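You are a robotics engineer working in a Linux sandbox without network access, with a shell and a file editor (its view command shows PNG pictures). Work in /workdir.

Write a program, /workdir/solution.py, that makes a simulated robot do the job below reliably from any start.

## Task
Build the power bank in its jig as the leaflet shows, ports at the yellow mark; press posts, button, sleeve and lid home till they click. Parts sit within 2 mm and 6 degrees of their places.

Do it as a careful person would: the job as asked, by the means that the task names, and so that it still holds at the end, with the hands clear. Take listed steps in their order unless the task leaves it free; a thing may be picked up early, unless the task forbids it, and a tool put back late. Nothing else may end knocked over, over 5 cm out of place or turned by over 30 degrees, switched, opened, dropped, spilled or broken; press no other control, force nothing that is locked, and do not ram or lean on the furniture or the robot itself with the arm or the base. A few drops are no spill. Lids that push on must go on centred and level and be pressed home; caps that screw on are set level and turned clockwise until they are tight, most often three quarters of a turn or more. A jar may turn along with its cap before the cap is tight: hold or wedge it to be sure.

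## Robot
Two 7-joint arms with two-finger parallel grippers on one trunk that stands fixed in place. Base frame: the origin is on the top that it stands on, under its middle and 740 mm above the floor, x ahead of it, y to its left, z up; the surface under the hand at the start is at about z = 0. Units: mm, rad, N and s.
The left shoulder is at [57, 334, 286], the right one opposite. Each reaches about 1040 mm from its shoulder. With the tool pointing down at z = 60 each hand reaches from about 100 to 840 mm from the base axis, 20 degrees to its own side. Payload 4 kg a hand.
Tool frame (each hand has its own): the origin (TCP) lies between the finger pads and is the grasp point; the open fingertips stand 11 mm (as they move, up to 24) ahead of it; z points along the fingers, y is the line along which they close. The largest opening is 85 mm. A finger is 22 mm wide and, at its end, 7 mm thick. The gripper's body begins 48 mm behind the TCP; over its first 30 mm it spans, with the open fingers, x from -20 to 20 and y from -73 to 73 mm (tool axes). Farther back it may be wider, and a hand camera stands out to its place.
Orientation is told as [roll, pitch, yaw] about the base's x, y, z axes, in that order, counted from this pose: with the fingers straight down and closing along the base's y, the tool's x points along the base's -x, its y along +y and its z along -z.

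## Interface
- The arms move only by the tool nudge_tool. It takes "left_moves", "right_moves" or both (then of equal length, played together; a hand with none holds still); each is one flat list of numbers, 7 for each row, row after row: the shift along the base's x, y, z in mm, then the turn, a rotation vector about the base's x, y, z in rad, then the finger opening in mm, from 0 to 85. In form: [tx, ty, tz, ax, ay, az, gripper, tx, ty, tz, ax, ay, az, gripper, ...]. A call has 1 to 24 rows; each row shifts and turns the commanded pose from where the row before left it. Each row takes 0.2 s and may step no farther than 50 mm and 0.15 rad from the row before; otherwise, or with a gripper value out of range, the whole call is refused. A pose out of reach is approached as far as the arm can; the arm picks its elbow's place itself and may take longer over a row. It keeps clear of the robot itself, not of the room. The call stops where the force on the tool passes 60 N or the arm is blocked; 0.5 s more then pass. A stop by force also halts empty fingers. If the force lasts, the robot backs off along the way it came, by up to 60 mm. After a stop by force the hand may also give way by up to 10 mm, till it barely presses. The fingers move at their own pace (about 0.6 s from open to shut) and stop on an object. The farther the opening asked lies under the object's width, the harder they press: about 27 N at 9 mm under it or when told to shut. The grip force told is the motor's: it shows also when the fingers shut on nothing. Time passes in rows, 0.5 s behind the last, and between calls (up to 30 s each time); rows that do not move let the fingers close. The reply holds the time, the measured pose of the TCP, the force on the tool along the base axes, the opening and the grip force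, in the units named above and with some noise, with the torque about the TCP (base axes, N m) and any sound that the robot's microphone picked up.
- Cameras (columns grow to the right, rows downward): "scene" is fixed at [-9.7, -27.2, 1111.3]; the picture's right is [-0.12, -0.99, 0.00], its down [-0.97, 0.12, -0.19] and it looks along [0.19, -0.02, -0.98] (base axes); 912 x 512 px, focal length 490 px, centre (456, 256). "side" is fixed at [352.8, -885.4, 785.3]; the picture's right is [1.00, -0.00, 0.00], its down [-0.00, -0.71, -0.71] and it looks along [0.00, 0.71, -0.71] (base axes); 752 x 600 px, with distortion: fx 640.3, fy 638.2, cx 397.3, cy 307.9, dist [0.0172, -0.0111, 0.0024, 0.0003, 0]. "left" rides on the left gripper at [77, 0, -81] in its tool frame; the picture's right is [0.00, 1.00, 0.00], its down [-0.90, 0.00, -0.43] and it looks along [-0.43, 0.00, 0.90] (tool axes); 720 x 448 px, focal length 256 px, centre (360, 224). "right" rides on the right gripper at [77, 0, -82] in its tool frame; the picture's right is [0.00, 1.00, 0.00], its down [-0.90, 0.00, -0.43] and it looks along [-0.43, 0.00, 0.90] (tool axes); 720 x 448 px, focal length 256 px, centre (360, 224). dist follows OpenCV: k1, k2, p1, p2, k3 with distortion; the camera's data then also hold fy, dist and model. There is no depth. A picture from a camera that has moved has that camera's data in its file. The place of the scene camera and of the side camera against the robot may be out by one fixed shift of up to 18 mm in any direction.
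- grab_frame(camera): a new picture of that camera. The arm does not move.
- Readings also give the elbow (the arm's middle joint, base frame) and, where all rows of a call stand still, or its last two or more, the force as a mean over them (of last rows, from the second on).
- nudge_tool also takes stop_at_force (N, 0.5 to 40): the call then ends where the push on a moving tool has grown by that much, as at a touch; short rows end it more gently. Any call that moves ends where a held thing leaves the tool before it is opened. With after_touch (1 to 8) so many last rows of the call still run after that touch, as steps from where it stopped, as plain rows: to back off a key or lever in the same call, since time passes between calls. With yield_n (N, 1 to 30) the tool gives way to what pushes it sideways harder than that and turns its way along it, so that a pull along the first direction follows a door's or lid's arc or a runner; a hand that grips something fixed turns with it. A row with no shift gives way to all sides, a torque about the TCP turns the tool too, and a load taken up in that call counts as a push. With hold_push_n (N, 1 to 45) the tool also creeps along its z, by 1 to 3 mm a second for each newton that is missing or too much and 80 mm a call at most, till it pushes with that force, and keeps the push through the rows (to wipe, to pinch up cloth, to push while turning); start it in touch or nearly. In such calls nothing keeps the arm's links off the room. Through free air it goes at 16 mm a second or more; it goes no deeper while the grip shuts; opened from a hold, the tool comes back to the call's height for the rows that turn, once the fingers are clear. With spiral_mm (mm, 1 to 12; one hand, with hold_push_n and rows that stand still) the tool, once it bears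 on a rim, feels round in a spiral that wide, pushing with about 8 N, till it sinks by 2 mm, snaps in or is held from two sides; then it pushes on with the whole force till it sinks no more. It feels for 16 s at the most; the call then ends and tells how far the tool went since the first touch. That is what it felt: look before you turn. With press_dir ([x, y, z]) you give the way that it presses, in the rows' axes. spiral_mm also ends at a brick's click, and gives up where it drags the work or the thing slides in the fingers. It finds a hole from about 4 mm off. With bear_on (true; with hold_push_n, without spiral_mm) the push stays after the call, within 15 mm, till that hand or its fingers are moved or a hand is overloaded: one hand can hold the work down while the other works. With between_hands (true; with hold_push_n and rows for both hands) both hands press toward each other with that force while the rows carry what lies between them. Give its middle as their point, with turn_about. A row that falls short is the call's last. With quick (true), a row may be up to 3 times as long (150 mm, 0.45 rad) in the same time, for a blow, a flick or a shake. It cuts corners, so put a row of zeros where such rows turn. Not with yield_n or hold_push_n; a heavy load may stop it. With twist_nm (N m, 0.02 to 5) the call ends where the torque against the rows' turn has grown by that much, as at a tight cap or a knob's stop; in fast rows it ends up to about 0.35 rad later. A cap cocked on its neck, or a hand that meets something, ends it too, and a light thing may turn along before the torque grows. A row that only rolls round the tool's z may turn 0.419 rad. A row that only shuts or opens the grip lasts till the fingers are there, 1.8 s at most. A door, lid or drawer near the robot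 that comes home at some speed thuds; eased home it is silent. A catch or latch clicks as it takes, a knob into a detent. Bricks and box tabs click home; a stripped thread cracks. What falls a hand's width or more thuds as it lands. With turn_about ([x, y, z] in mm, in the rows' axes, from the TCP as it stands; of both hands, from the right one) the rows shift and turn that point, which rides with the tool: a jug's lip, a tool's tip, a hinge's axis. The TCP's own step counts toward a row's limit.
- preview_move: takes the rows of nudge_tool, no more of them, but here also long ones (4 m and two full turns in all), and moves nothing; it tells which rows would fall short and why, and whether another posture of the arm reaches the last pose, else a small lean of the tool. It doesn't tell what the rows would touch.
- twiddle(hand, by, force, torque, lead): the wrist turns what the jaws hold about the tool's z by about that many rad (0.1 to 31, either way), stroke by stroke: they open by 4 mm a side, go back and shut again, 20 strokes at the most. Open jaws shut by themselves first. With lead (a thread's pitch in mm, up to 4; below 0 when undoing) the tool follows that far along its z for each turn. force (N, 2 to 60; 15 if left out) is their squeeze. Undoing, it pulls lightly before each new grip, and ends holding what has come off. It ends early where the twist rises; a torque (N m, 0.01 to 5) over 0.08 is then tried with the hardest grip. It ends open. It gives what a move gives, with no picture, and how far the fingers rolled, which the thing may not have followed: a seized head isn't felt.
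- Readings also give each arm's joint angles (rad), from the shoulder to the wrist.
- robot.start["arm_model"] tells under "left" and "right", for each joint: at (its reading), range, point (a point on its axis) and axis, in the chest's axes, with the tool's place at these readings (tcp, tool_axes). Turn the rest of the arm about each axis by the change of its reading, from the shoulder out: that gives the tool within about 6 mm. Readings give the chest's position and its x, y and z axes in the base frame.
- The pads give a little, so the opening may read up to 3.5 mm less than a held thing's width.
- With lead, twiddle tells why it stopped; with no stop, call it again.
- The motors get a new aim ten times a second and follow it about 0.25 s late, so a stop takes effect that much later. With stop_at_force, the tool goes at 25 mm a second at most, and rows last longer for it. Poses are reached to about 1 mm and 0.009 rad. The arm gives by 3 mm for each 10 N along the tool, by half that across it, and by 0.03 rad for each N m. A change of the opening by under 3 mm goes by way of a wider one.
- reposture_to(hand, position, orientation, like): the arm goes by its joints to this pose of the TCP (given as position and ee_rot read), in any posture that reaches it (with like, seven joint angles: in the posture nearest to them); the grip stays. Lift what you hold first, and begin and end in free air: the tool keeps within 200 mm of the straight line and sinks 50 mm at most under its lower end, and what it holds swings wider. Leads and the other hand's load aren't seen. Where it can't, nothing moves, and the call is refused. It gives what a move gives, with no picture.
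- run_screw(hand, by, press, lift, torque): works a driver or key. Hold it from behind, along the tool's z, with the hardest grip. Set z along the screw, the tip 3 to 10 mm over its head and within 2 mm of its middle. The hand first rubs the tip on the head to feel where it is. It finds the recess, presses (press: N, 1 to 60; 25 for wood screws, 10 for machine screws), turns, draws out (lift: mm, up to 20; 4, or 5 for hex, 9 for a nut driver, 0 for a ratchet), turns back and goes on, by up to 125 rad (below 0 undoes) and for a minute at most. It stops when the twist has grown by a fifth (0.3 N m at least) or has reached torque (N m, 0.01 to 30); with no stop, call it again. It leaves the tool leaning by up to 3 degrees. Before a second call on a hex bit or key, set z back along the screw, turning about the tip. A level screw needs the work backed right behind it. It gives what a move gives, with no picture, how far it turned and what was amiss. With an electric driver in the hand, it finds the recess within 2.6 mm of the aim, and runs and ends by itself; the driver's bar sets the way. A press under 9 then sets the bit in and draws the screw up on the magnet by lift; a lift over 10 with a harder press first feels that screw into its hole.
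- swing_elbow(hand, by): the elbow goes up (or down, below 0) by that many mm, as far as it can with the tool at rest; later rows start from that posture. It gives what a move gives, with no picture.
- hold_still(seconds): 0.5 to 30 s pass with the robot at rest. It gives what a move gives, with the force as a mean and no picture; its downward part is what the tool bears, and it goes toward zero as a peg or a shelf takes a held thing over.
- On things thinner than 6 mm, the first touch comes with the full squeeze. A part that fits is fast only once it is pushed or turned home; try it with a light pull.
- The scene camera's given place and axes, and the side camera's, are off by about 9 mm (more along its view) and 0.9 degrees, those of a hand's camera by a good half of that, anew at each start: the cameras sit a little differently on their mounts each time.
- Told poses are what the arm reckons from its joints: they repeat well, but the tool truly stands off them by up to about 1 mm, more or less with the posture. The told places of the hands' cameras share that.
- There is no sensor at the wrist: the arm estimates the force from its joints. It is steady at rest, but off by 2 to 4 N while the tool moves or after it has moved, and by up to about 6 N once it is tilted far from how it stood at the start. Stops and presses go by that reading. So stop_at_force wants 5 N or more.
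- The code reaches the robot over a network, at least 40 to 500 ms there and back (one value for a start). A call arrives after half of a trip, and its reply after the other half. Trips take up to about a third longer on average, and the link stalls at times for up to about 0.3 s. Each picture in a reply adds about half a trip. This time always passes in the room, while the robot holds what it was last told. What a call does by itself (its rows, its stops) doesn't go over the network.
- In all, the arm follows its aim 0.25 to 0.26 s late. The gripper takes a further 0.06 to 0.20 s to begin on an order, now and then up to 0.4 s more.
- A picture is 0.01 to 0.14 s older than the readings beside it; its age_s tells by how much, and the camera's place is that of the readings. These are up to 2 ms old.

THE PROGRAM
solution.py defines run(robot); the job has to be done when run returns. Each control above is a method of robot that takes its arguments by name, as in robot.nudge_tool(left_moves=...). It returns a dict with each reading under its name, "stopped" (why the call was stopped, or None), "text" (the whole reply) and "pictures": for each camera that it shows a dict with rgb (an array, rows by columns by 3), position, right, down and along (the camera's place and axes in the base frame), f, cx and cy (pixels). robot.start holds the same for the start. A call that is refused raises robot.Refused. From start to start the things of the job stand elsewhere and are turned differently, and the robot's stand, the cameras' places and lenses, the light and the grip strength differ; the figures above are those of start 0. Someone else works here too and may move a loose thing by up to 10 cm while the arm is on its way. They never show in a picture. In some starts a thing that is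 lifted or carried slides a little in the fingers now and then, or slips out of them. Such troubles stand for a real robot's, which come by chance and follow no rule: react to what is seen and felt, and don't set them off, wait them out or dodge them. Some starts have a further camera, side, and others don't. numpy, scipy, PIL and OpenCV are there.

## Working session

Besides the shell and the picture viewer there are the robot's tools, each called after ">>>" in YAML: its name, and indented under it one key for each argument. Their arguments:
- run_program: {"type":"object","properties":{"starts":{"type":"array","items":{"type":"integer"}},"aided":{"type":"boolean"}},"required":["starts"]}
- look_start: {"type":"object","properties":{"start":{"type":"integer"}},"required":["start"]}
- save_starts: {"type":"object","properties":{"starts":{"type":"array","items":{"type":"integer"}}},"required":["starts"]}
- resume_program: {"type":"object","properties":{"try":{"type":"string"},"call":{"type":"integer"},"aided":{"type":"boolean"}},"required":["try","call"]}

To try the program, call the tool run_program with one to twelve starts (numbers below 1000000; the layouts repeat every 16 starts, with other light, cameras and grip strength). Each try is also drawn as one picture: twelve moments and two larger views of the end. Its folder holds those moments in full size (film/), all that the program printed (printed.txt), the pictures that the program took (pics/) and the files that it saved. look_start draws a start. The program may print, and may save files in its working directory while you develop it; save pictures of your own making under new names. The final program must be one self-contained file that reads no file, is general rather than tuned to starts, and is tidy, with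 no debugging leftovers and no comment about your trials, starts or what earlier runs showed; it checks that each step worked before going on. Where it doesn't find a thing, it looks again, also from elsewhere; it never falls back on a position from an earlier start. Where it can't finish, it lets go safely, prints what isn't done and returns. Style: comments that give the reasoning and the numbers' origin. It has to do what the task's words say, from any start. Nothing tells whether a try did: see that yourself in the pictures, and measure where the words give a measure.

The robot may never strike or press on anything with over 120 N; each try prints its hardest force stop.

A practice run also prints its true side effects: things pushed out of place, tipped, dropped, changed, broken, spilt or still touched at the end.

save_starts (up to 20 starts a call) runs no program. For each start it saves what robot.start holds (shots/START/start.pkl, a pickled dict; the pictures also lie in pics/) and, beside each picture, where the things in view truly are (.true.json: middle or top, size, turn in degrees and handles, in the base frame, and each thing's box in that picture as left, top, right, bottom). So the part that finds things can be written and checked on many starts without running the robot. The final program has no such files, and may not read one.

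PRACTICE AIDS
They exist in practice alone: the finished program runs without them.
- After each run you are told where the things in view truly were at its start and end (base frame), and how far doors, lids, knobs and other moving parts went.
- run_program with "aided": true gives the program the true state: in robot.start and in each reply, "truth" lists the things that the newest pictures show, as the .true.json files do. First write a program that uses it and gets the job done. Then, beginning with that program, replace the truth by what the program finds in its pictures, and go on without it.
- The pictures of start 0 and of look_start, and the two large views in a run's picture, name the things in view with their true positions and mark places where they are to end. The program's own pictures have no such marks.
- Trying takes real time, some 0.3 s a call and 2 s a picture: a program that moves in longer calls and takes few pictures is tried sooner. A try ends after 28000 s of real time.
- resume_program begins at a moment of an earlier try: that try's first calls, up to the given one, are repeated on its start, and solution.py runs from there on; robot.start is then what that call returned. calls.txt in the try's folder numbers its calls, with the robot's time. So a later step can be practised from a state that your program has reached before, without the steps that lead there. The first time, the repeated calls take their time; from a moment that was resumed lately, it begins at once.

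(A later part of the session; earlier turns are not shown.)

```bash
cd /workdir && cat src/50_arm.py src/55_grasps.py
```

```text
# ---------------------------------------------------------------------------
# One arm
# ---------------------------------------------------------------------------

# From robot.start["arm_model"], with some room left at the joints' limits and
# at the straight elbow and wrist.
SHOULDER, UPPER_ARM, FOREARM, HAND = np.array([60, 330, 285.7]), 420.8, 314.3, 309.5
LOWEST_JOINTS = np.array([-2.3, -0.3, -3.0, 0.35, -2.85, 0.05, -2.85])
HIGHEST_JOINTS = np.array([2.3, 1.9, 3.0, 2.51, 2.85, 1.95, 2.85])
# The hand camera with its bracket, the plug opposite, the wrist and its collar.
WRIST_BOXES = (box((30, 97), 20, (-115, -72)) + box((-60, -30), 17, (-137, -85))
               + box(46, 46, (-HAND - 46, -140)) + box((30, 86), 50, (-215, -155)))


class Mishap(Exception):
    """A step did not go as it should; the caller looks again and tries anew."""


def hand_pose(place, yaw, pitch=0.0):
    """The hand pointing down. Its camera looks straight down at a pitch of 0.445."""
    return pose(place) @ turn(Z * yaw) @ turn(Y * (PI + pitch))


@lru_cache
def hand_boxes(opening):
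    return gripper_boxes(opening) + WRIST_BOXES


def strain(joints):
    """A cost for postures near a joint's limit, where the arm follows less well."""
    room = np.minimum(joints - LOWEST_JOINTS, HIGHEST_JOINTS - joints)
    return 5 * np.maximum((0.2, 0.1, 0, 0.3, 0.3, 0.35, 0.3) - room, 0).sum() + 0.1 * abs(joints[6]) + 0.5 * joints[1]


def gap(moving, fixed):
    """The clearance between two sets of boxes, of which only the near ones count."""
    return moving.clearance(fixed.near(moving.middles, length(moving.halves).max() + 20))


def step_between(start, goal):
    """The shift and the turn, about the base's axes, from one pose to another."""
    return np.r_[goal[:3, 3] - start[:3, 3], turn_of(goal @ inverse(start))]


def stepped(start, step):
    return pose(step[:3]) @ turn_about(start[:3, 3], step[3:]) @ start


class Arm:
    def __init__(self, robot, readings, name):
        self.robot, self.readings, self.name = robot, readings, name
        self.side = 1 if name == "left" else -1
        self.shoulder = SHOULDER * (1, self.side, 1)
        self.signs = np.array([-self.side, 1, self.side, 1, self.side, 1, self.side])
        self.parked = hand_pose((270, 600 * self.side, 250), PI)
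        self.lens = Lens()
        self.aim, self.opening = self.tool, 85.0  # what the arm was last told
        self.held, self.held_width, self.setbacks = None, 0.0, 0
        # The held thing's pose in the tool frame: as measured, and as expected from how it was taken.
        self.grip = self.expected_grip = np.eye(4)
        self.grip_views = []

    def read(self, what):
        return np.array(self.readings[f"{self.name}_{what}"], float)

    @property
    def tool(self):
        axes = Rotation.from_euler("xyz", self.read("ee_rot")).as_matrix()
        return pose(self.read("position"), axes) @ turn(Y * PI)

    @property
    def width(self):
        return float(self.read("grip_width"))

    def take(self, thing, grip):
        self.held, self.held_width, self.setbacks = thing, self.width, 0
        self.expect(grip)

    def expect(self, grip):
        self.grip, self.expected_grip, self.grip_views = grip, grip, []

    def has_lost(self):
        return self.held is not None and self.width < max(self.held_width - 4, 0.8)

    def let_go(self):
        self.held = None
        self.set_opening(self.held_width + 8)

    def joints_for(self, tool):
        """The joint angles with the elbow up, or None where the pose is out of reach."""
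        wrist = apply(tool, -HAND * Z) - self.shoulder
        cosine = (wrist @ wrist - UPPER_ARM ** 2 - FOREARM ** 2) / (2 * UPPER_ARM * FOREARM)
        elbow, heading = np.arccos(np.clip(cosine, -1, 1)), np.arctan2(wrist[1], wrist[0])
        lean = np.arccos(unit(wrist)[2]) - np.arctan2(FOREARM * np.sin(elbow), UPPER_ARM + FOREARM * np.cos(elbow))
        rest = turn(-Y * (lean + elbow)) @ turn(-Z * heading) @ tool
        joints = np.array([heading, lean, 0, elbow, np.arctan2(rest[1, 2], rest[0, 2]), tilt_of(rest),
                           np.arctan2(-rest[2, 1], rest[2, 0])]) * self.signs
        return joints if ((joints > LOWEST_JOINTS) & (joints < HIGHEST_JOINTS)).all() else None

    def posture(self, joints):
        """The tool's pose and the boxes of the two long links at these angles."""
        q = joints * self.signs
        upper = pose(self.shoulder) @ turn(Z * q[0]) @ turn(Y * q[1]) @ turn(Z * q[2])
        fore = upper @ shift(z=UPPER_ARM) @ turn(Y * q[3])
        wrist = fore @ shift(z=FOREARM) @ turn(Z * q[4]) @ turn(Y * q[5])
        links = box(48, 70, (0, UPPER_ARM + 48)).at(upper) + box(44, 50, (0, FOREARM)).at(fore)
        return wrist @ turn(Z * (q[6] + PI)) @ shift(z=HAND), links

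    def limb(self, tool, opening):
        """The whole arm's boxes with the hand at this pose, which must be in reach."""
        return self.posture(self.joints_for(tool))[1] + hand_boxes(opening).at(tool)

    def reaches(self, *tools):
        return all(self.joints_for(tool) is not None for tool in tools)

    def load_boxes(self):
        """The hand and what it holds, in the tool frame."""
        return hand_boxes(round(self.width)) + (self.held.shape.solids.at(self.grip) if self.held else Boxes())

    def boxes(self):
        return self.posture(self.read("joint angles"))[1] + self.load_boxes().at(self.tool)

    def listen(self, reply):
        """A catch snaps as it takes, and pops if it springs open again."""
        heard = str(reply.get("heard"))
        self.readings["snaps"] += heard.count("snap") + heard.count("click")
        self.readings["pops"] += heard.count("pop")
        return reply

    def look(self):
        picture = self.listen(self.robot.grab_frame(camera=self.name))["pictures"][self.name]
        view = View(picture, self.tool, self.width, self.lens)
        if self.held:
            view.hiders = self.held.shape.solids.at(self.tool @ self.grip).grown(1)
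        return view

    def nudge(self, steps, **options):
        """Play the steps as rows. Returns whether all of them were played."""
        rows = [float(v) for step in steps for v in (*step, self.opening)]
        self.readings.update(self.listen(self.robot.nudge_tool(**{f"{self.name}_moves": rows}, **options)))
        for step in steps:
            self.aim = stepped(self.aim, step)
        if self.readings["stopped"]:
            self.aim = self.tool
        return not self.readings["stopped"]

    def slide(self, goal, pace=30.0, **options):
        """Go straight to a pose, by `pace` mm a row. Returns whether nothing stopped it."""
        step = step_between(self.aim, goal)
        count = int(max(length(step[:3]) / pace, length(step[3:]) / 0.12)) + 1
        return all(self.nudge([step / count] * min(24, count - done), **options) for done in range(0, count, 24))

    def move(self, goal, pace=30.0):
        for _ in range(2):
            if not self.slide(goal, pace):
                break
            if length(self.tool[:3, 3] - goal[:3, 3]) < 4:
                return
            self.aim = self.tool
        raise Mishap(f"the {self.name} hand did not get there ({self.readings['stopped']})")

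    def feel(self, goal, force=7.0, pace=5.0):
        """Go on until something is touched. Returns the way that was left, in mm."""
        self.slide(goal, pace, stop_at_force=force)
        return length(self.tool[:3, 3] - goal[:3, 3])

    def settle(self, goal, points, within):
        """Bring these points (tool frame) to within so many mm of their goals, sideways.

        Every move of some size ends up to half a mm and 5 mrad off, by chance,
        while tiny moves go in jerks of 1 mm. So the hand draws back a little
        and comes again until it stands well.
        """
        self.move(goal, 15)
        for attempt in range(12):
            if length((apply(self.tool, points) - apply(goal, points))[:, :2]).max() < within + 0.02 * attempt:
                break
            away = np.array([1.5, 1.5, 0, 0.015, 0.015, 0.015]) * (-1) ** attempt + (0, 0, 3, 0, 0, 0)
            self.nudge([away, 0.25 * step_between(self.tool, goal) - away, np.zeros(6)])

    def set_opening(self, opening):
        self.opening = float(np.clip(opening, 0, 85))
        self.nudge([np.zeros(6)])

    def sweep(self, goal):
        """Go the way that evenly turning joints would, but by rows."""
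        start, end = self.read("joint angles"), self.joints_for(goal)
        for joints in np.linspace(start, end, 2 + int(np.abs(end - start).max() / 0.25))[1:]:
            if not self.slide(self.posture(joints)[0]):
                return
        self.move(goal)

    def reposture(self, goal):
        angles = Rotation.from_matrix((goal @ turn(Y * PI))[:3, :3]).as_euler("xyz")
        try:
            self.readings.update(self.listen(self.robot.reposture_to(
                hand=self.name, position=goal[:3, 3].tolist(), orientation=angles.tolist(),
                like=self.joints_for(goal).tolist())))
        except self.robot.Refused:
            self.sweep(goal)
        self.aim = self.tool if self.readings["stopped"] else goal
        if self.readings["stopped"]:
            raise Mishap(f"the {self.name} arm was stopped ({self.readings['stopped']})")


# ---------------------------------------------------------------------------
# Ways to hold a part
# ---------------------------------------------------------------------------

# `tool` and `way_in` (from where the fingers stand clear) are in the part's frame.
Grasp = namedtuple("Grasp", "tool way_in width cost")

# What the fingers close on, for a part that is the right way up: its length and
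# width, how high over the underside their tips may stay (best first), and its place.
# The board is too thin to pinch off the table; it is taken by one socket, or over all three.
Handle = namedtuple("Handle", "span width lows place", defaults=[np.eye(4)])
HANDLES = {"foot": [Handle(112, 29.7, [0.5])], "post": [Handle(8, 8, [60])],
           "minus rail": [Handle(112, 24, [-3, -0.5])], "plus rail": [Handle(112, 24, [-3, -0.5])],
           "deep spacer": [Handle(112, 24, [2, 10])], "cell": [Handle(18, 18, [37, 47])],
           "shallow spacer": [Handle(112, 24, [1, 6])], "button": [Handle(10, 10.5, [1.5, 4])],
           "board": [Handle(14, 6.8, [3.5], shift(-28)), Handle(7, 57.8, [4.5, 6.5], shift(-30.4) @ turn(Z * PI / 2))],
           "sleeve": [Handle(112, 29.8, [60])], "lid": [Handle(112, 30, [4])]}
LEANS = (0, 0.25, -0.25, 0.5, -0.5, PI / 4, -PI / 4)


def pinch(x, low, depth, lean, width):
    """The hand with its lowest corner at height `low`, and the lowest `depth` mm of its pads around x."""
    tool = turn(Y * (PI + lean)) @ shift(z=-fingertip(width))
    pad = apply(tool, [(across, 0, fingertip(width) - back) for across in range(-11, 12, 2) for back in range(0, 30, 2)])
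    bottom = pad[:, 2].min()
    return shift(x - pad[pad[:, 2] <= bottom + depth, 0].mean(), 0, low - bottom) @ tool


def wall_pinches(rest, size):
    """A sleeve on its flat side is too wide for the jaws, so they pinch one of its narrow walls.

    The hand leans out from an open end, and the upper corner of one finger
    reaches in as far as the sleeve's upper lip allows.
    """
    for end, wall, lean, flip in itertools.product((-PI / 2, PI / 2), (-82, 82), (0.5, 0.65, 0.8), (0, PI)):
        frame = rest @ turn(Z * end)
        low = 1.5 + 11 * np.sin(lean)  # of the fingertip's middle
        x = size[1] / 2 + 11 / np.cos(lean) - (size[2] - 4.5 - low) * np.tan(lean)
        tool = hand_pose((x, wall, low), 0, lean) @ shift(z=-fingertip(2)) @ turn(Z * flip)
        yield Grasp(frame @ tool, frame[:3, :3] @ tool[:3, 2] * 42, 2.1, 4 * (0.8 - lean))


def grasps(kind, up=Z):
    """The ways to take a part whose direction `up` is uppermost."""
    rest, size = resting(kind, up)
    handles = HANDLES[kind] if rest[2, 2] > 0 else [Handle(*size[:2], [max(0.5, size[2] - 20)])]
    if handles[0].width > 80:
        return list(wall_pinches(rest, size))
    yaws, found = np.arange(24) * PI / 12 if kind in ROUND and rest[2, 2] else (0, PI), []
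    for rank, (span, width, lows, place) in enumerate(handles):
        reach = max(span / 2 - 11, 0)
        offsets = np.linspace(-reach, reach, 2 * int(np.ceil(reach / 15)) + 1)
        for offset, lean, low in itertools.product(offsets, LEANS, lows):
            tool = pinch(offset, low, size[2] - low, lean, width)
            cost = 3 * rank + abs(offset) / 20 + 4 * abs(lean) + 1.5 * lows.index(low)
            found += [Grasp(rest @ place @ turn(Z * yaw) @ tool, rest[:3, 2] * (low - size[2] - 14), width, cost)
                      for yaw in yaws]
    return found
```

```bash
cd /workdir && cat src/60_plan.py
```

```text
# ---------------------------------------------------------------------------
# Planning: nothing moves here
# ---------------------------------------------------------------------------

CRUISE = 135  # nothing on the bench is taller than the finished bank, 125 mm
DETOURS = ((0, 0, 40), (0, 0, 110), (-70, 0, 70), (70, 0, 70), (-150, 0, 20), (-130, 0, 160), (0, 0, 220))

Pick = namedtuple("Pick", "cost arm thing grasp opening")
Meeting = namedtuple("Meeting", "cost giver_tool grasp")


def raised(tool, load):
    """The pose straight above at which the hand and its load pass over everything."""
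    return shift(z=max(0, CRUISE - load.at(tool).bounds()[0, 2])) @ tool


def way_in(frame, grasp):
    """The hand's pose where it stands clear of a part, and where it closes on it."""
    return frame @ pose(-grasp.way_in) @ grasp.tool, frame @ grasp.tool


def cheapest(options, price):
    """The option with the least price. Each comes with a lower bound, which saves pricing most."""
    best = None
    for bound, option in sorted(options, key=lambda entry: entry[0]):
        if best and best[0] <= bound:
            break
        priced = price(bound, *option)
        if priced and (not best or priced[0] < best[0]):
            best = priced
    return best


class Planner:
    def __init__(self, bench, arms):
        self.bench, self.arms = bench, arms

    def other(self, arm):
        return self.arms[arm is self.arms[0]]

    def route(self, arm, goal):
        """Poses to pass, the goal last, such that turning the joints evenly hits nothing."""
        load = arm.load_boxes()
        fixed = self.bench.obstacles(but=arm.held) + self.bench.ground() + self.other(arm).boxes()

        def room(joints):
            tool, links = arm.posture(joints)
            return min(gap(load.at(tool), fixed), gap(links[1:], fixed))

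        def passable(start, end):
            shares = np.linspace(0, 1, 5 + int(np.abs(end - start).max() / 0.12))[:, None]
            path = start + shares * (end - start)
            places = np.array([arm.posture(joints)[0][:3, 3] for joints in path])
            # reposture_to refuses a way that sinks by 50 mm or strays by 200.
            return (places[:, 2].min() > places[[0, -1], 2].min() - 35
                    and length(places - places[0] - shares * (places[-1] - places[0])).max() < 170
                    and all(room(joints) > margin for joints in path[1:-1]))

        def vias():
            for detour, share in itertools.product(DETOURS, (0.5, 0, 1, 0.25, 0.75)):
                via = pose(detour) @ arm.posture(here + share * (there - here))[0]
                if (joints := arm.joints_for(via)) is not None and room(joints) > margin + 5:
                    yield via, joints

        if arm.reaches(goal):
            here, there = arm.read("joint angles"), arm.joints_for(goal)
            margin = min(12, room(here) - 3, room(there) - 3)
            if room(there) > 0 and passable(here, there):
                return [goal]
            ways, unreached = [([], here)], dict(enumerate(vias() if room(there) > 0 else ()))
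            for stops, start in ways:  # breadth first: the list grows on the way
                for number, (via, joints) in list(unreached.items()):
                    if passable(start, joints):
                        if passable(joints, there):
                            return stops + [via, goal]
                        ways.append((stops + [via], unreached.pop(number)[1]))
        raise Mishap(f"no free way for the {arm.name} hand")

    def placing(self, arm, step, grip, width):
        """The best turn for a held part in the stack, with its cost; None if this grip will not do."""
        turns = 1 if step.kind in ONE_WAY else 24 if step.kind in ROUND else 2
        fixed, options = self.bench.obstacles(but=arm.held), []
        if grip[2, 2] > -0.65:
            return None
        for number in range(turns):
            place = shift(step.x, 0, step.seat) @ turn(Z * 2 * PI * number / turns)
            tool = self.bench.stack @ place @ inverse(grip)
            if step.kind in ROUND:  # with the jaws square to the bank, or turned by steps from there
                place = place @ turn(-Z * (yaw_of(inverse(grip) @ turn(Z * PI / 2)) % (2 * PI / turns)))
                tool = self.bench.stack @ place @ inverse(grip)
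            if arm.reaches(tool, shift(z=CRUISE - JIG_TOP - step.seat) @ tool):
                askew = abs(tool[:3, 1] @ self.bench.stack[:3, 0])
                options.append((strain(arm.joints_for(tool)) + askew, (place, tool)))

        def price(cost, place, tool):
            room = min(gap(hand_boxes(round(width) + 8).at(shift(z=z) @ tool), fixed) for z in (0, 30, 60))
            return (cost + max(0, 3 - room) / 2, place) if room > 0.5 else None

        return cheapest(options, price)

    def meeting(self, giver, step, grip, width):
        """Where one hand shows a part, so that the other can take it the right way up."""
        taker, fixed = self.other(giver), self.bench.obstacles() + box(2000, 2000, (-100, CRUISE))
        giving = hand_boxes(round(width) + 12)

        def postures(grasp):
            clear, closed = way_in(grip, grasp)
            across = unit(closed[:3, 2] - Z) * giver.side  # from the one wrist to the other
            centred = turn(swing(across, Y)) @ pose(-closed[:3, 3] / 2)
            for roll, yaw, tip, x, y, z in itertools.product(np.arange(12) * PI / 6, (0, -0.5, 0.5), (0, -0.4, 0.4),
                                                             (250, 330), (-140, 0, 140), (240,)):
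                tool = pose((x, y, z)) @ turn(Z * yaw) @ turn(X * tip) @ turn(Y * roll) @ centred
                if (giver.reaches(tool, tool @ shift(z=-90))
                        and taker.reaches(tool @ closed, tool @ clear @ shift(z=-70))):
                    over_stack = max(0, 1 - length((x, y) - self.bench.stack[:2, 3]) / 200)
                    yield (strain(giver.joints_for(tool)) + strain(taker.joints_for(tool @ closed)) + over_stack,
                           (tool, closed, grasp))

        def price_posture(cost, tool, closed, grasp):
            hands = giving.at(tool) + hand_boxes(round(grasp.width) + 14).at(tool @ closed)
            if gap(hands, fixed) > 10 and giver.limb(tool, width).clearance(taker.limb(tool @ closed, grasp.width)) > 4:
                return Meeting(cost, tool, grasp)
            return None

        def price_grasp(cost, grasp):
            placing = self.placing(taker, step, inverse(grasp.tool), grasp.width)
            found = placing and cheapest(postures(grasp), price_posture)
            return found and found._replace(cost=cost)

        options = []
        for grasp in grasps(step.kind):
            room = min(hand_boxes(round(grasp.width) + 14).at(tool).clearance(giving) for tool in way_in(grip, grasp))
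            if room > 6:
                options.append((grasp.cost + max(0, 20 - room) / 4, (grasp,)))
        return cheapest(sorted(options, key=lambda entry: entry[0])[:6], price_grasp)

    def picks(self, things):
        """Every grasp of these things that an arm can reach and has room for, with its cost."""
        ground = self.bench.ground()
        for thing, arm in itertools.product(things, self.arms):
            idle = self.other(arm)
            fixed = (self.bench.obstacles(but=thing) + idle.limb(idle.parked, 85).grown(40)).near(thing.middle, 450)
            clutter = self.bench.clutter.near(thing.middle, 200)
            across = max(0, -arm.side * thing.middle[1]) / 200  # on its own side an arm has more room
            for grasp in grasps(thing.kind, thing.up):
                clear, closed = way_in(thing.frame, grasp)
                if not arm.reaches(closed, shift(z=CRUISE) @ closed):
                    continue
                cost, options = grasp.cost + strain(arm.joints_for(closed)) + across, []
                # The clutter is known only in spots, so it costs but does not forbid.
                hand = hand_boxes(round(grasp.width) + 14)
                cost += max(0, 10 - gap(hand.at(closed) + hand.at(clear), clutter)) / 2
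                cost += 6 * clutter.grown(6).hide((clear @ NOMINAL_MOUNT)[:3, 3], thing.solids[0].corners()).mean()
                for spare in (14, 9, 5):  # mm by which the jaws open beyond the part's width
                    hand = hand_boxes(round(grasp.width) + spare)
                    room = gap(hand.at(closed) + hand.at(clear) + hand.at(shift(z=45) @ clear), fixed)
                    if room > 0.7 and gap(hand.at(closed), ground) > -1.8:
                        options.append(Pick(cost + 6 / min(room, 6) + 6 / spare, arm, thing, grasp, grasp.width + spare))
                        if room > 5:
                            break
                if options:
                    yield min(options, key=lambda pick: pick.cost)

    def pick(self, step):
        """The best grasp to go on with: to place the part, else to hand it over, else to turn it toward upright."""
        things = [thing for thing in self.bench.loose if thing.kind == step.kind]
        picks, known = sorted(self.picks(things), key=lambda pick: pick.cost), {}

        def price(cost, pick):
            # Turning a round part about its axis changes nothing for placing it.
            key = (pick.arm, pick.grasp.tool[2 if step.kind in ROUND else slice(3)].round(2).tobytes())
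            if key not in known:
                known[key] = self.placing(pick.arm, step, inverse(pick.grasp.tool), pick.grasp.width)
            return known[key] and pick._replace(cost=cost + known[key][0])

        def price_handover(cost, pick):
            meeting = self.meeting(pick.arm, step, inverse(pick.grasp.tool), pick.grasp.width)
            return meeting and pick._replace(cost=cost + meeting.cost)

        if not picks:
            raise Mishap(f"no hand can get at the {step.kind}" if things else f"no {step.kind} is to be seen")
        direct = [(pick.cost, (pick,)) for pick in picks if pick.thing.up[2] > 0.6]
        return (cheapest(direct, price) or cheapest([(pick.cost, (pick,)) for pick in picks[:40]], price_handover)
                or min(picks, key=lambda pick: pick.cost + 20 * pick.grasp.tool[2, 2]))

    def sidestep(self, arm):
        """The shift that draws a part lengthwise from under any clutter, which it would else lift along."""
        load, fixed = arm.load_boxes().at(arm.aim), self.bench.obstacles()
        close = self.bench.clutter.near(arm.held.shape.solids.at(arm.aim @ arm.grip).corners(), 25).middles
        along = unit(np.cross(arm.aim[:3, 1], Z))
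        along *= np.sign(((arm.aim[:3, 3] - close) @ along).sum())
        for distance, rise in itertools.product((70, 45), (0, 15, 40)):
            way = distance * along + rise * Z
            if all(gap(load.at(pose(way * share)), fixed) > 0 for share in (0.25, 0.5, 0.75, 1)):
                return way
        return 0 * along

    def setting_down(self, arm):
        """The hand's pose to put its part on free, level ground, as near to upright as it can; and the drop."""
        thing, ground, options = arm.held, self.bench.ground(), []
        fixed, back = self.bench.obstacles() + self.bench.clutter, -arm.grip[2, :3]
        for rank, up in enumerate([Z] + [back * (1, 1, 0) + 1e-3 * X] * (thing.kind == "button") + [back]):
            rest, size = resting(thing.kind, up)
            for x, y, yaw in itertools.product(range(170, 560, 35), range(-300, 301, 40), np.arange(8) * PI / 4):
                sole = shift(x, y, ground.heights((x, y, 0))[0]) @ turn(Z * yaw)
                tool = sole @ inverse(arm.grip @ rest)
                if tool[2, 2] < -0.6 and arm.reaches(tool, shift(z=CRUISE) @ tool):
                    cost = 8 * rank + strain(arm.joints_for(tool)) + abs(y - 180 * arm.side) / 200
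                    options.append((cost, (box(*size[:2] / 2, (0, size[2])).at(sole), tool)))

        def price(cost, part, tool):
            hand = hand_boxes(round(arm.width) + 14).at(tool)
            drop = max(0, -gap(hand, ground))  # where the fingers touch down before the part
            level = np.ptp(ground.heights(part.grown(8).corners())) == 0 and gap(part, ground) > -0.5
            free = gap(part, fixed) > 25 and gap(hand + hand.at(shift(z=60)), fixed) > 8
            return (cost + drop / 3, shift(z=drop) @ tool, drop) if level and free and drop < 12 else None

        if best := cheapest(options, price):
            return best[1:]
        raise Mishap(f"there is no room to put the {thing.kind} down")
```

```bash
cd /workdir && cat src/70_work.py
```

```text
# ---------------------------------------------------------------------------
# Moving about, looking and fetching
# ---------------------------------------------------------------------------

# x, y, z, yaw and pitch of the left hand; the right one mirrors them. They cover
# the table, and turn and tip the camera enough to tell how it is mounted.
SURVEY = [(380, 430, 250, PI / 2, 0.3), (470, 260, 240, 0.6, 0.1), (300, 290, 250, 0.6, 0.4),
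          (300, 190, 250, PI / 2, 0.1), (400, 120, 150, PI / 2, -0.2), (340, 20, 150, PI, -0.3),
          (230, 90, 260, PI, 0.1), (450, 170, 220, PI, 0.4), (350, -20, 200, -PI / 2, 0.4),
          (430, 260, 240, -PI / 2, 0.3), (480, 390, 240, PI, 0.2), (340, 330, 250, PI, 0),
          (290, 520, 230, -PI / 2 - 0.6, -0.1)]


class Worker:
    def __init__(self, robot):
        self.readings = dict(robot.start, snaps=0, pops=0)
        self.arms = [Arm(robot, self.readings, name) for name in ("left", "right")]
        self.bench = Bench()
        self.plan = Planner(self.bench, self.arms)
        self.todo = list(STEPS)
        self.last_seen = None  # where to look, should the part in hand go astray

    def rise(self, arm):
        above = raised(arm.aim, arm.load_boxes())
        if above[2, 3] > arm.aim[2, 3] + 3:
            arm.move(above)

    def travel(self, arm, goal):
        step = step_between(arm.aim, goal)
        if length(step[:3]) < 70 and length(step[3:]) < 0.3:
            arm.move(goal)
        else:
            for stop in self.plan.route(arm, goal):
                arm.reposture(stop)

    def park(self, arm):
        if length(arm.tool[:3, 3] - arm.parked[:3, 3]) > 10:
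            self.rise(arm)
            self.travel(arm, arm.parked)

    def go_over(self, arm, goal):
        """Bring the hand, through the free air over the parts, to a pose or straight above it."""
        self.park(self.plan.other(arm))
        self.rise(arm)
        self.travel(arm, raised(goal, arm.load_boxes()))

    def tour(self, arm, poses):
        """A view from each of these poses that the hand can get to."""
        views = []
        arm.set_opening(85)
        for goal in poses:
            try:
                self.go_over(arm, goal)
                views.append(arm.look())
            except Mishap:
                continue
        return views

    def missing(self):
        return Counter(step.kind for step in self.todo) - Counter(thing.kind for thing in self.bench.loose)

    def survey(self):
        """Look over the whole table for the parts that are still to be fitted; if need be, from new places again."""
        views = []
        for effort, offset in enumerate((shift(), shift(-35, 30, 15), shift(15, -40, -25))):
            for arm in self.arms:
                views += self.tour(arm, [offset @ hand_pose((x, y * arm.side, z), yaw * arm.side, pitch)
                                         for x, y, z, yaw, pitch in SURVEY])
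                if not self.bench.jig:
                    own = [view for view in views if view.lens is arm.lens]
                    balance_colours(own)
                    calibrate_by_features(own)
            table = TableMap(views, *TABLE_AREA)
            if not self.bench.jig:
                self.bench.find_jig(table, views)
            if self.bench.jig:
                self.bench.loose = []
                if not self.bench.find_parts(table, views, self.missing(), effort):
                    return

    def look_around(self, place):
        """Views of a place from above and from four sides."""
        arm, poses = self.arms[int(place[1] < 0)], []
        for dx, dy in ((0, 0), (-70, 80), (70, 80), (70, -80), (-70, -80)):
            options = [hand_pose((place[0] + dx, place[1] + dy, 200), yaw, 0.25) @ shift(-50) for yaw in range(6)]
            options = [tool for tool in options if arm.reaches(tool)
                       and gap(hand_boxes(85).at(tool), self.bench.obstacles()) > 15]
            poses += sorted(options, key=lambda tool: strain(arm.joints_for(tool)))[:1]
        return self.tour(arm, poses)

    def measure_grip(self, arm, free=True):
        """Look how the held part sits in the fingers. Returns the view.

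        Only where it hangs `free` does enough of it show to search for a longer
        slide, or to judge a round part at all.
        """
        thing, view = arm.held, arm.look()
        if arm.has_lost():
            raise Mishap(f"the {thing.kind} has slipped out of the fingers")
        if thing.kind in ROUND and not free:
            return view
        newest = view.in_hand(self.bench.built.solids.at(self.bench.stack).grown(-0.3))
        pads = shift(z=fingertip(arm.width) - 8)
        # The flat pads leave a part free only to slide along them and to swing about y.
        spread = (0.25, 0.7, 1.5, 0.008, 0.008, 1e-4) if thing.kind in ROUND else (2, 1, 1.5, 0.008, 0.04, 0.012)

        def fitted(guess, views):
            return fit(thing.shape, guess, views, spread, pivot=pads)

        grip, share = fitted(arm.expected_grip, [newest])
        if free and share < max(0.6, thing.share - 0.12):
            # Its weight draws it down, and swings it only if it is held off its middle.
            down = -unit(arm.tool[2, :3] * (1, 0, 1))
            lever = np.cross(apply(arm.grip, thing.shape.middle) - pads[:3, 3], down)[1]
            angles = np.sign(lever) * np.arange(0, 0.9 if abs(lever) > 6 else 0.01, 0.09)
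            guesses = [pose(down * slide) @ turn_about(pads[:3, 3], Y * angle) @ arm.grip
                       for slide, angle in itertools.product(range(0, 31, 3), angles)]
            jaws = box(11, 45, (-30, 8)).at(pads)
            other, other_share = max((fitted(guess, [newest]) for guess in guesses
                                      if thing.shape.solids.at(guess).clearance(jaws) < 0),
                                     key=lambda found: found[1], default=(grip, share))
            if other_share > max(share + 0.15, FAIR):
                grip, share = other, other_share
        if share < LIKELY:
            raise Mishap(f"the {thing.kind} does not sit in the fingers as it should")
        corners = thing.shape.solids.corners()
        if length(apply(grip, corners) - apply(arm.grip, corners)).max() > 2:
            arm.expect(grip)
        # As long as it has not moved, the pictures before help with their other backgrounds.
        arm.grip_views = arm.grip_views[-2:] + [newest]
        arm.grip, thing.share = fitted(arm.expected_grip, arm.grip_views)
        thing.frame = arm.tool @ arm.grip
        return view

    def aim_at(self, arm, thing, hiders, views):
        """Take one more look at a part, and refit it to the looks so far."""
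        views.append(arm.look())
        if Thing(thing.kind, thing.frame).refit(views[-1:], 2, hiders).share < max(0.5 * thing.share, 0.25):
            self.bench.empty_places.append(thing.middle)
            raise Mishap(f"the {thing.kind} is not where it was seen")
        thing.refit(views, 2, hiders)

    def close_on(self, arm, thing, grasp):
        """From where the fingers stand clear, go in and grip."""
        clear, closed = way_in(thing.frame, grasp)
        arm.move(clear)
        if arm.feel(closed) > 2.5:
            arm.slide(clear)
            raise Mishap(f"the fingers met something on their way to the {thing.kind}")
        if self.readings["stopped"]:
            arm.move(pose(unit(clear[:3, 3] - closed[:3, 3]) * 1.5) @ arm.tool)
        # The first pinch pushes the part to the middle and may cock it; the second finds it lying square.
        arm.set_opening(0)
        arm.set_opening(max(arm.width, grasp.width) + 4)
        arm.set_opening(0)
        if not max(grasp.width - 3.5, 0.8) < arm.width < grasp.width + 2:
            self.bench.empty_places += [thing.middle] * (arm.width < 0.8)
            arm.set_opening(max(arm.width, grasp.width) + 8)
            arm.slide(clear)
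            raise Mishap(f"the fingers did not close properly on the {thing.kind}")
        # The jaws have centred the part and turned it square to them; the rest is as it was seen.
        error = step_between(np.eye(4), inverse(arm.tool) @ closed) * (1, 0, 1, 0, 1, 0)
        arm.take(thing, moved(np.eye(4), error) @ inverse(grasp.tool))

    def aside(self, arm, tool):
        """A pose beside this one, for a second line of sight."""
        fixed = self.bench.obstacles() + (self.holder().boxes() if self.holder() else Boxes())
        options = [raised(tool @ shift(y=y), hand_boxes(0)) for y in (45, -45, 0)]
        return max(options, key=lambda option: (arm.reaches(option), min(gap(hand_boxes(85).at(option), fixed), 15)))

    def pick_up(self, step):
        if not any(thing.kind == step.kind for thing in self.bench.loose):
            self.survey()
        _, arm, thing, grasp, opening = self.plan.pick(step)
        above = raised(way_in(thing.frame, grasp)[0], hand_boxes(0))
        self.go_over(arm, self.aside(arm, above))
        arm.set_opening(opening)
        self.bench.loose.remove(thing)
        self.last_seen, hiders, views = thing.middle, self.bench.hiders() + self.bench.clutter, []
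        self.aim_at(arm, thing, hiders, views)
        thing.bed(self.bench.supports(), views, hiders)
        clear = way_in(thing.frame, grasp)[0]
        arm.move(raised(clear, arm.load_boxes()))
        arm.move(clear, pace=20)
        self.aim_at(arm, thing, hiders, views)
        turned = thing.choose_side(views, hiders)
        thing.bed(self.bench.supports(), views, hiders)
        if turned:
            self.bench.loose.append(thing)
        else:
            self.close_on(arm, thing, grasp)
            arm.move(pose(-25 * unit(thing.frame[:3, :3] @ grasp.way_in)) @ arm.aim, pace=15)
            if (way := self.plan.sidestep(arm)).any():
                arm.move(pose(way) @ arm.aim, pace=10)
            self.rise(arm)
            self.measure_grip(arm)
        self.last_seen = None

    def hand_over(self, giver, meeting):
        taker, thing, grasp = self.plan.other(giver), giver.held, meeting.grasp
        self.go_over(giver, meeting.giver_tool)
        self.measure_grip(giver)
        hiders, views = hand_boxes(round(giver.width)).at(giver.tool), []
        away = way_in(thing.frame, grasp)[0] @ shift(z=-70)
        taker.set_opening(grasp.width + 14)
        self.travel(taker, away)
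        try:
            # The taker goes by its own pictures, as the two arms disagree by up to 2 mm.
            for stop in (self.aside(taker, away), away @ shift(z=65)):
                taker.move(stop)
                self.aim_at(taker, thing, hiders, views)
            before = thing.frame
            turned, thing.top_seen = thing.choose_side(views, hiders), True
            if turned:
                giver.expect(giver.grip @ inverse(before) @ thing.frame)
                return
            self.close_on(taker, thing, grasp)
        finally:
            if not taker.held:
                taker.move(away)
        giver.let_go()
        giver.move(giver.aim @ shift(z=-90))
        self.measure_grip(taker)

    def set_down(self, arm):
        thing, (goal, drop) = arm.held, self.plan.setting_down(arm)
        self.go_over(arm, goal)
        arm.feel(shift(z=8) @ goal)
        arm.feel(shift(z=-5) @ goal, force=5, pace=1.5)
        arm.let_go()
        arm.move(arm.aim @ shift(z=-45), pace=10)
        thing.frame = shift(z=-drop) @ goal @ arm.grip
        self.bench.loose.append(thing)

    def holder(self):
        return next((arm for arm in self.arms if arm.held), None)

    def fetch(self, step):
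        """Get the part into a hand that can place it. Returns that arm and the part's place in the stack."""
        for _ in range(9):
            if not (arm := self.holder()):
                self.pick_up(step)
            elif placing := self.plan.placing(arm, step, arm.grip, arm.width):
                return arm, placing[1]
            elif meeting := self.plan.meeting(arm, step, arm.grip, arm.width):
                self.hand_over(arm, meeting)
            else:
                self.set_down(arm)
        raise Mishap(f"found no grip to place the {step.kind} with")
```

```bash
cd /workdir && cat src/80_build.py
```

```text
# ---------------------------------------------------------------------------
# Building
# ---------------------------------------------------------------------------

# The parts that click: where the fingertips press, from the part's middle, and
# their opening. Opened by 21 mm, the two 7 mm tips stand on the sleeve's long walls.
CLICKING = {"post": ((0,), 0), "button": ((0,), 0), "sleeve": ((0, -45, 45), 21), "lid": ((12, -70, 70), 0)}
# Offsets in the hand's axes for feeling for a hole. Its camera judges x worst.
PROBES = ((0, 0), (1.3, 0), (-1.3, 0), (0, 1.1), (0, -1.1), (2.8, 0), (-2.8, 0))
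TOLERANCE = 2.0  # mm, from the task


def guided_points(kind):
    """Where a part's underside meets its guides."""
    return [(0, 0, 0)] if kind in ROUND else [(x, 0, 0) for x in POST_PLACES]


class Builder(Worker):
    @property
    def clicked(self):
        return self.readings["snaps"] > 0

    def measure_stack(self, views):
        """The stack has a mm of play in the jig, and each arm's reckoning is off by as much."""
        bench = self.bench
        shape, hiders = (bench.built, bench.jig.shape.hiders) if len(bench.built.marks) else (JIG, Boxes())
        stack, share = fit(shape, bench.jig.frame, views, (1.5, 1.5, 0.7, 0.003, 0.003, 0.01), hiders.at(bench.jig.frame))
        if share < LIKELY:
            raise Mishap("what is in the jig does not look as it was built")
        bench.stack = stack

    def height(self, arm):
        """How high the held part's underside is over the jig's floor, at its higher end."""
        return apply(inverse(self.bench.stack) @ arm.tool @ arm.grip, guided_points(arm.held.kind))[:, 2].max()

    def lower(self, arm, height, force=7.0, pace=2.0):
        """Lower the held part to this height, or until it touches."""
        arm.feel(shift(z=height - self.height(arm)) @ arm.aim, force, pace)

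    def is_below(self, arm, height):
        """Whether the held part has got this far down. A bar that catches at one end swings in the fingers instead."""
        if arm.held.kind not in ROUND or arm.has_lost():
            self.measure_grip(arm, free=False)
        return self.height(arm) < height

    def thread(self, arm, step, place):
        """Bring the part into its guides. It is measured in the same pictures as the stack, so errors cancel."""
        def hand_at(height):
            return shift(z=height - step.seat) @ self.bench.stack @ place @ inverse(arm.grip)

        self.go_over(arm, hand_at(step.entry))
        views = []
        for side in (-35, 35, 0):
            arm.move(raised(pose(self.bench.stack[:3, 1] * side) @ hand_at(step.entry), arm.load_boxes()))
            views.append(self.measure_grip(arm))
        self.measure_stack(views)
        for probe in PROBES:
            self.lower(arm, step.entry + 8, pace=5)
            if self.readings["stopped"]:
                raise Mishap(f"the {step.kind} was stopped above its place")
            self.measure_stack(views + [self.measure_grip(arm, free=False)])
            offset = pose(arm.tool[:3, :2] @ probe * (1, 1, 0))
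            arm.settle(offset @ hand_at(step.entry + 5), apply(arm.grip, guided_points(step.kind)), 0.3)
            self.lower(arm, step.entry - 5.5)
            if self.clicked or self.is_below(arm, step.entry - 2.5):
                return
            self.rise(arm)
            self.measure_grip(arm)
        raise Mishap(f"the {step.kind} does not go in")

    def seat(self, arm, step):
        """Push the threaded part down in the grip till it stops. Returns whether it is home."""
        clicks, home = step.kind in CLICKING, self.clicked
        with contextlib.suppress(Mishap):
            for force in (7, 16, 22) if clicks else (7, 7):
                if not home and not arm.has_lost():
                    self.lower(arm, step.seat - 25, force, pace=2.5)
                    home = self.clicked if clicks else self.is_below(arm, step.seat + TOLERANCE)
        return home

    def pressing_pose(self, place, opening):
        """The arm, best the one already there, and its pose with the fingertips at this place in the stack."""
        options = [(arm, self.bench.stack @ hand_pose(place + Z * fingertip(opening), yaw))
                   for arm in self.arms for yaw in (0, PI)]
        options = [(arm, tool) for arm, tool in options if arm.reaches(tool, raised(tool, hand_boxes(0)))]
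        if not options:
            raise Mishap("no hand can press there")
        return min(options, key=lambda option: length(step_between(option[0].aim, option[1]) * (1, 1, 1, 60, 60, 60)))

    def press(self, step):
        """Press a part that is in its guides home with the fingertips, harder each time."""
        spots, opening = CLICKING.get(step.kind, ((0,) if step.kind in ROUND else (-6, -45, 45), 0))
        solids = SHAPES[step.kind].solids
        self.last_seen = apply(self.bench.stack, X * step.x)
        for force, spot in itertools.product((22, 34) if step.kind in CLICKING else (8, 16), spots):
            place = np.array([step.x + spot, 0, step.seat + solids.heights(X * spot)[0]])
            arm, goal = self.pressing_pose(place, opening)
            self.go_over(arm, goal)
            arm.set_opening(opening)
            arm.feel(shift(z=10) @ goal)
            arm.feel(shift(z=-15) @ goal, force, pace=2)
            proud = arm.tool[2, 3] - goal[2, 3]
            self.rise(arm)
            # Pressed in the middle, a part is down only if both its ends are.
            if self.clicked or (step.kind not in CLICKING and spot == spots[0] and abs(proud) < TOLERANCE):
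                return
        raise Mishap(f"the {step.kind} does not go home")

    def fit_part(self, step):
        arm, place = self.fetch(step)
        self.thread(arm, step, place)
        thing, home = arm.held, self.seat(arm, step)
        # Let go before its click, a post would topple. It may also have been stood up on the wrong end.
        if not home and step.kind in ALIKE_ENDS and (thing.toppled or step.kind == "post"):
            if thing.toppled:
                arm.expect(Thing(step.kind, arm.grip).turned_over().frame)
            raise Mishap(f"the {step.kind} does not click")
        arm.let_go()
        arm.move(shift(z=25) @ arm.aim, pace=10)
        if not home:
            self.press(step)
        self.rise(arm)

    def recover(self, step):
        """Get clear after a mishap and find out where the part is. Returns whether it is home after all."""
        for arm in self.arms:
            if arm.has_lost() or (arm.held and self.clicked):
                self.last_seen = arm.tool[:3, 3]
                arm.let_go()
            self.rise(arm)
        if self.clicked:
            return True
        place, self.last_seen = self.last_seen, None
        if arm := self.holder():
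            arm.setbacks += 1
            if arm.setbacks > 2:
                self.set_down(arm)
            else:
                self.measure_grip(arm)
        elif place is not None:
            views = self.look_around(place)
            thing = self.bench.on_stack(views, step)
            if not thing:
                self.bench.find_parts(TableMap(views, place[:2] - 230, place[:2] + 230), views, [step.kind], 1)
            elif step.kind == "post" or (inverse(self.bench.stack) @ thing.frame)[2, 3] > step.entry - 2.5:
                self.bench.loose.append(thing)
            else:
                self.press(step)
                return True
        return False

    def do_step(self, step):
        self.readings["snaps"], self.last_seen = 0, None
        for attempt in range(10):
            try:
                if not (attempt and self.recover(step)):
                    self.fit_part(step)
                self.bench.built += SHAPES[step.kind].at(shift(step.x, 0, step.seat))
                return True
            except Mishap as mishap:
                print(f"{step.kind}: {mishap}")
        return False

    def secure(self):
        """After a pop, press the parts that click again, the newest first."""
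        for step in reversed(STEPS[:len(STEPS) - len(self.todo)]):
            if self.readings["pops"] > 0 and step.kind in CLICKING:
                self.readings["snaps"] = 0
                with contextlib.suppress(Mishap):
                    self.press(step)
                self.readings["pops"] -= self.readings["snaps"]

    def withdraw(self):
        for arm in sorted(self.arms, key=lambda arm: not arm.held):
            try:
                if arm.held:
                    self.set_down(arm)
                self.park(arm)
            except Mishap as mishap:
                print(mishap)

    def build(self):
        self.survey()
        while self.bench.jig and self.todo and self.do_step(self.todo[0]):
            self.todo.pop(0)
            self.secure()
        self.withdraw()
        if self.todo:
            print("Not fitted:", ", ".join(step.kind for step in self.todo))
        elif self.readings["pops"] > 0:
            print("All parts are fitted, but a catch has sprung open and does not take again.")
        else:
            print("The power bank is built.")


def run(robot):
    Builder(robot).build()
```

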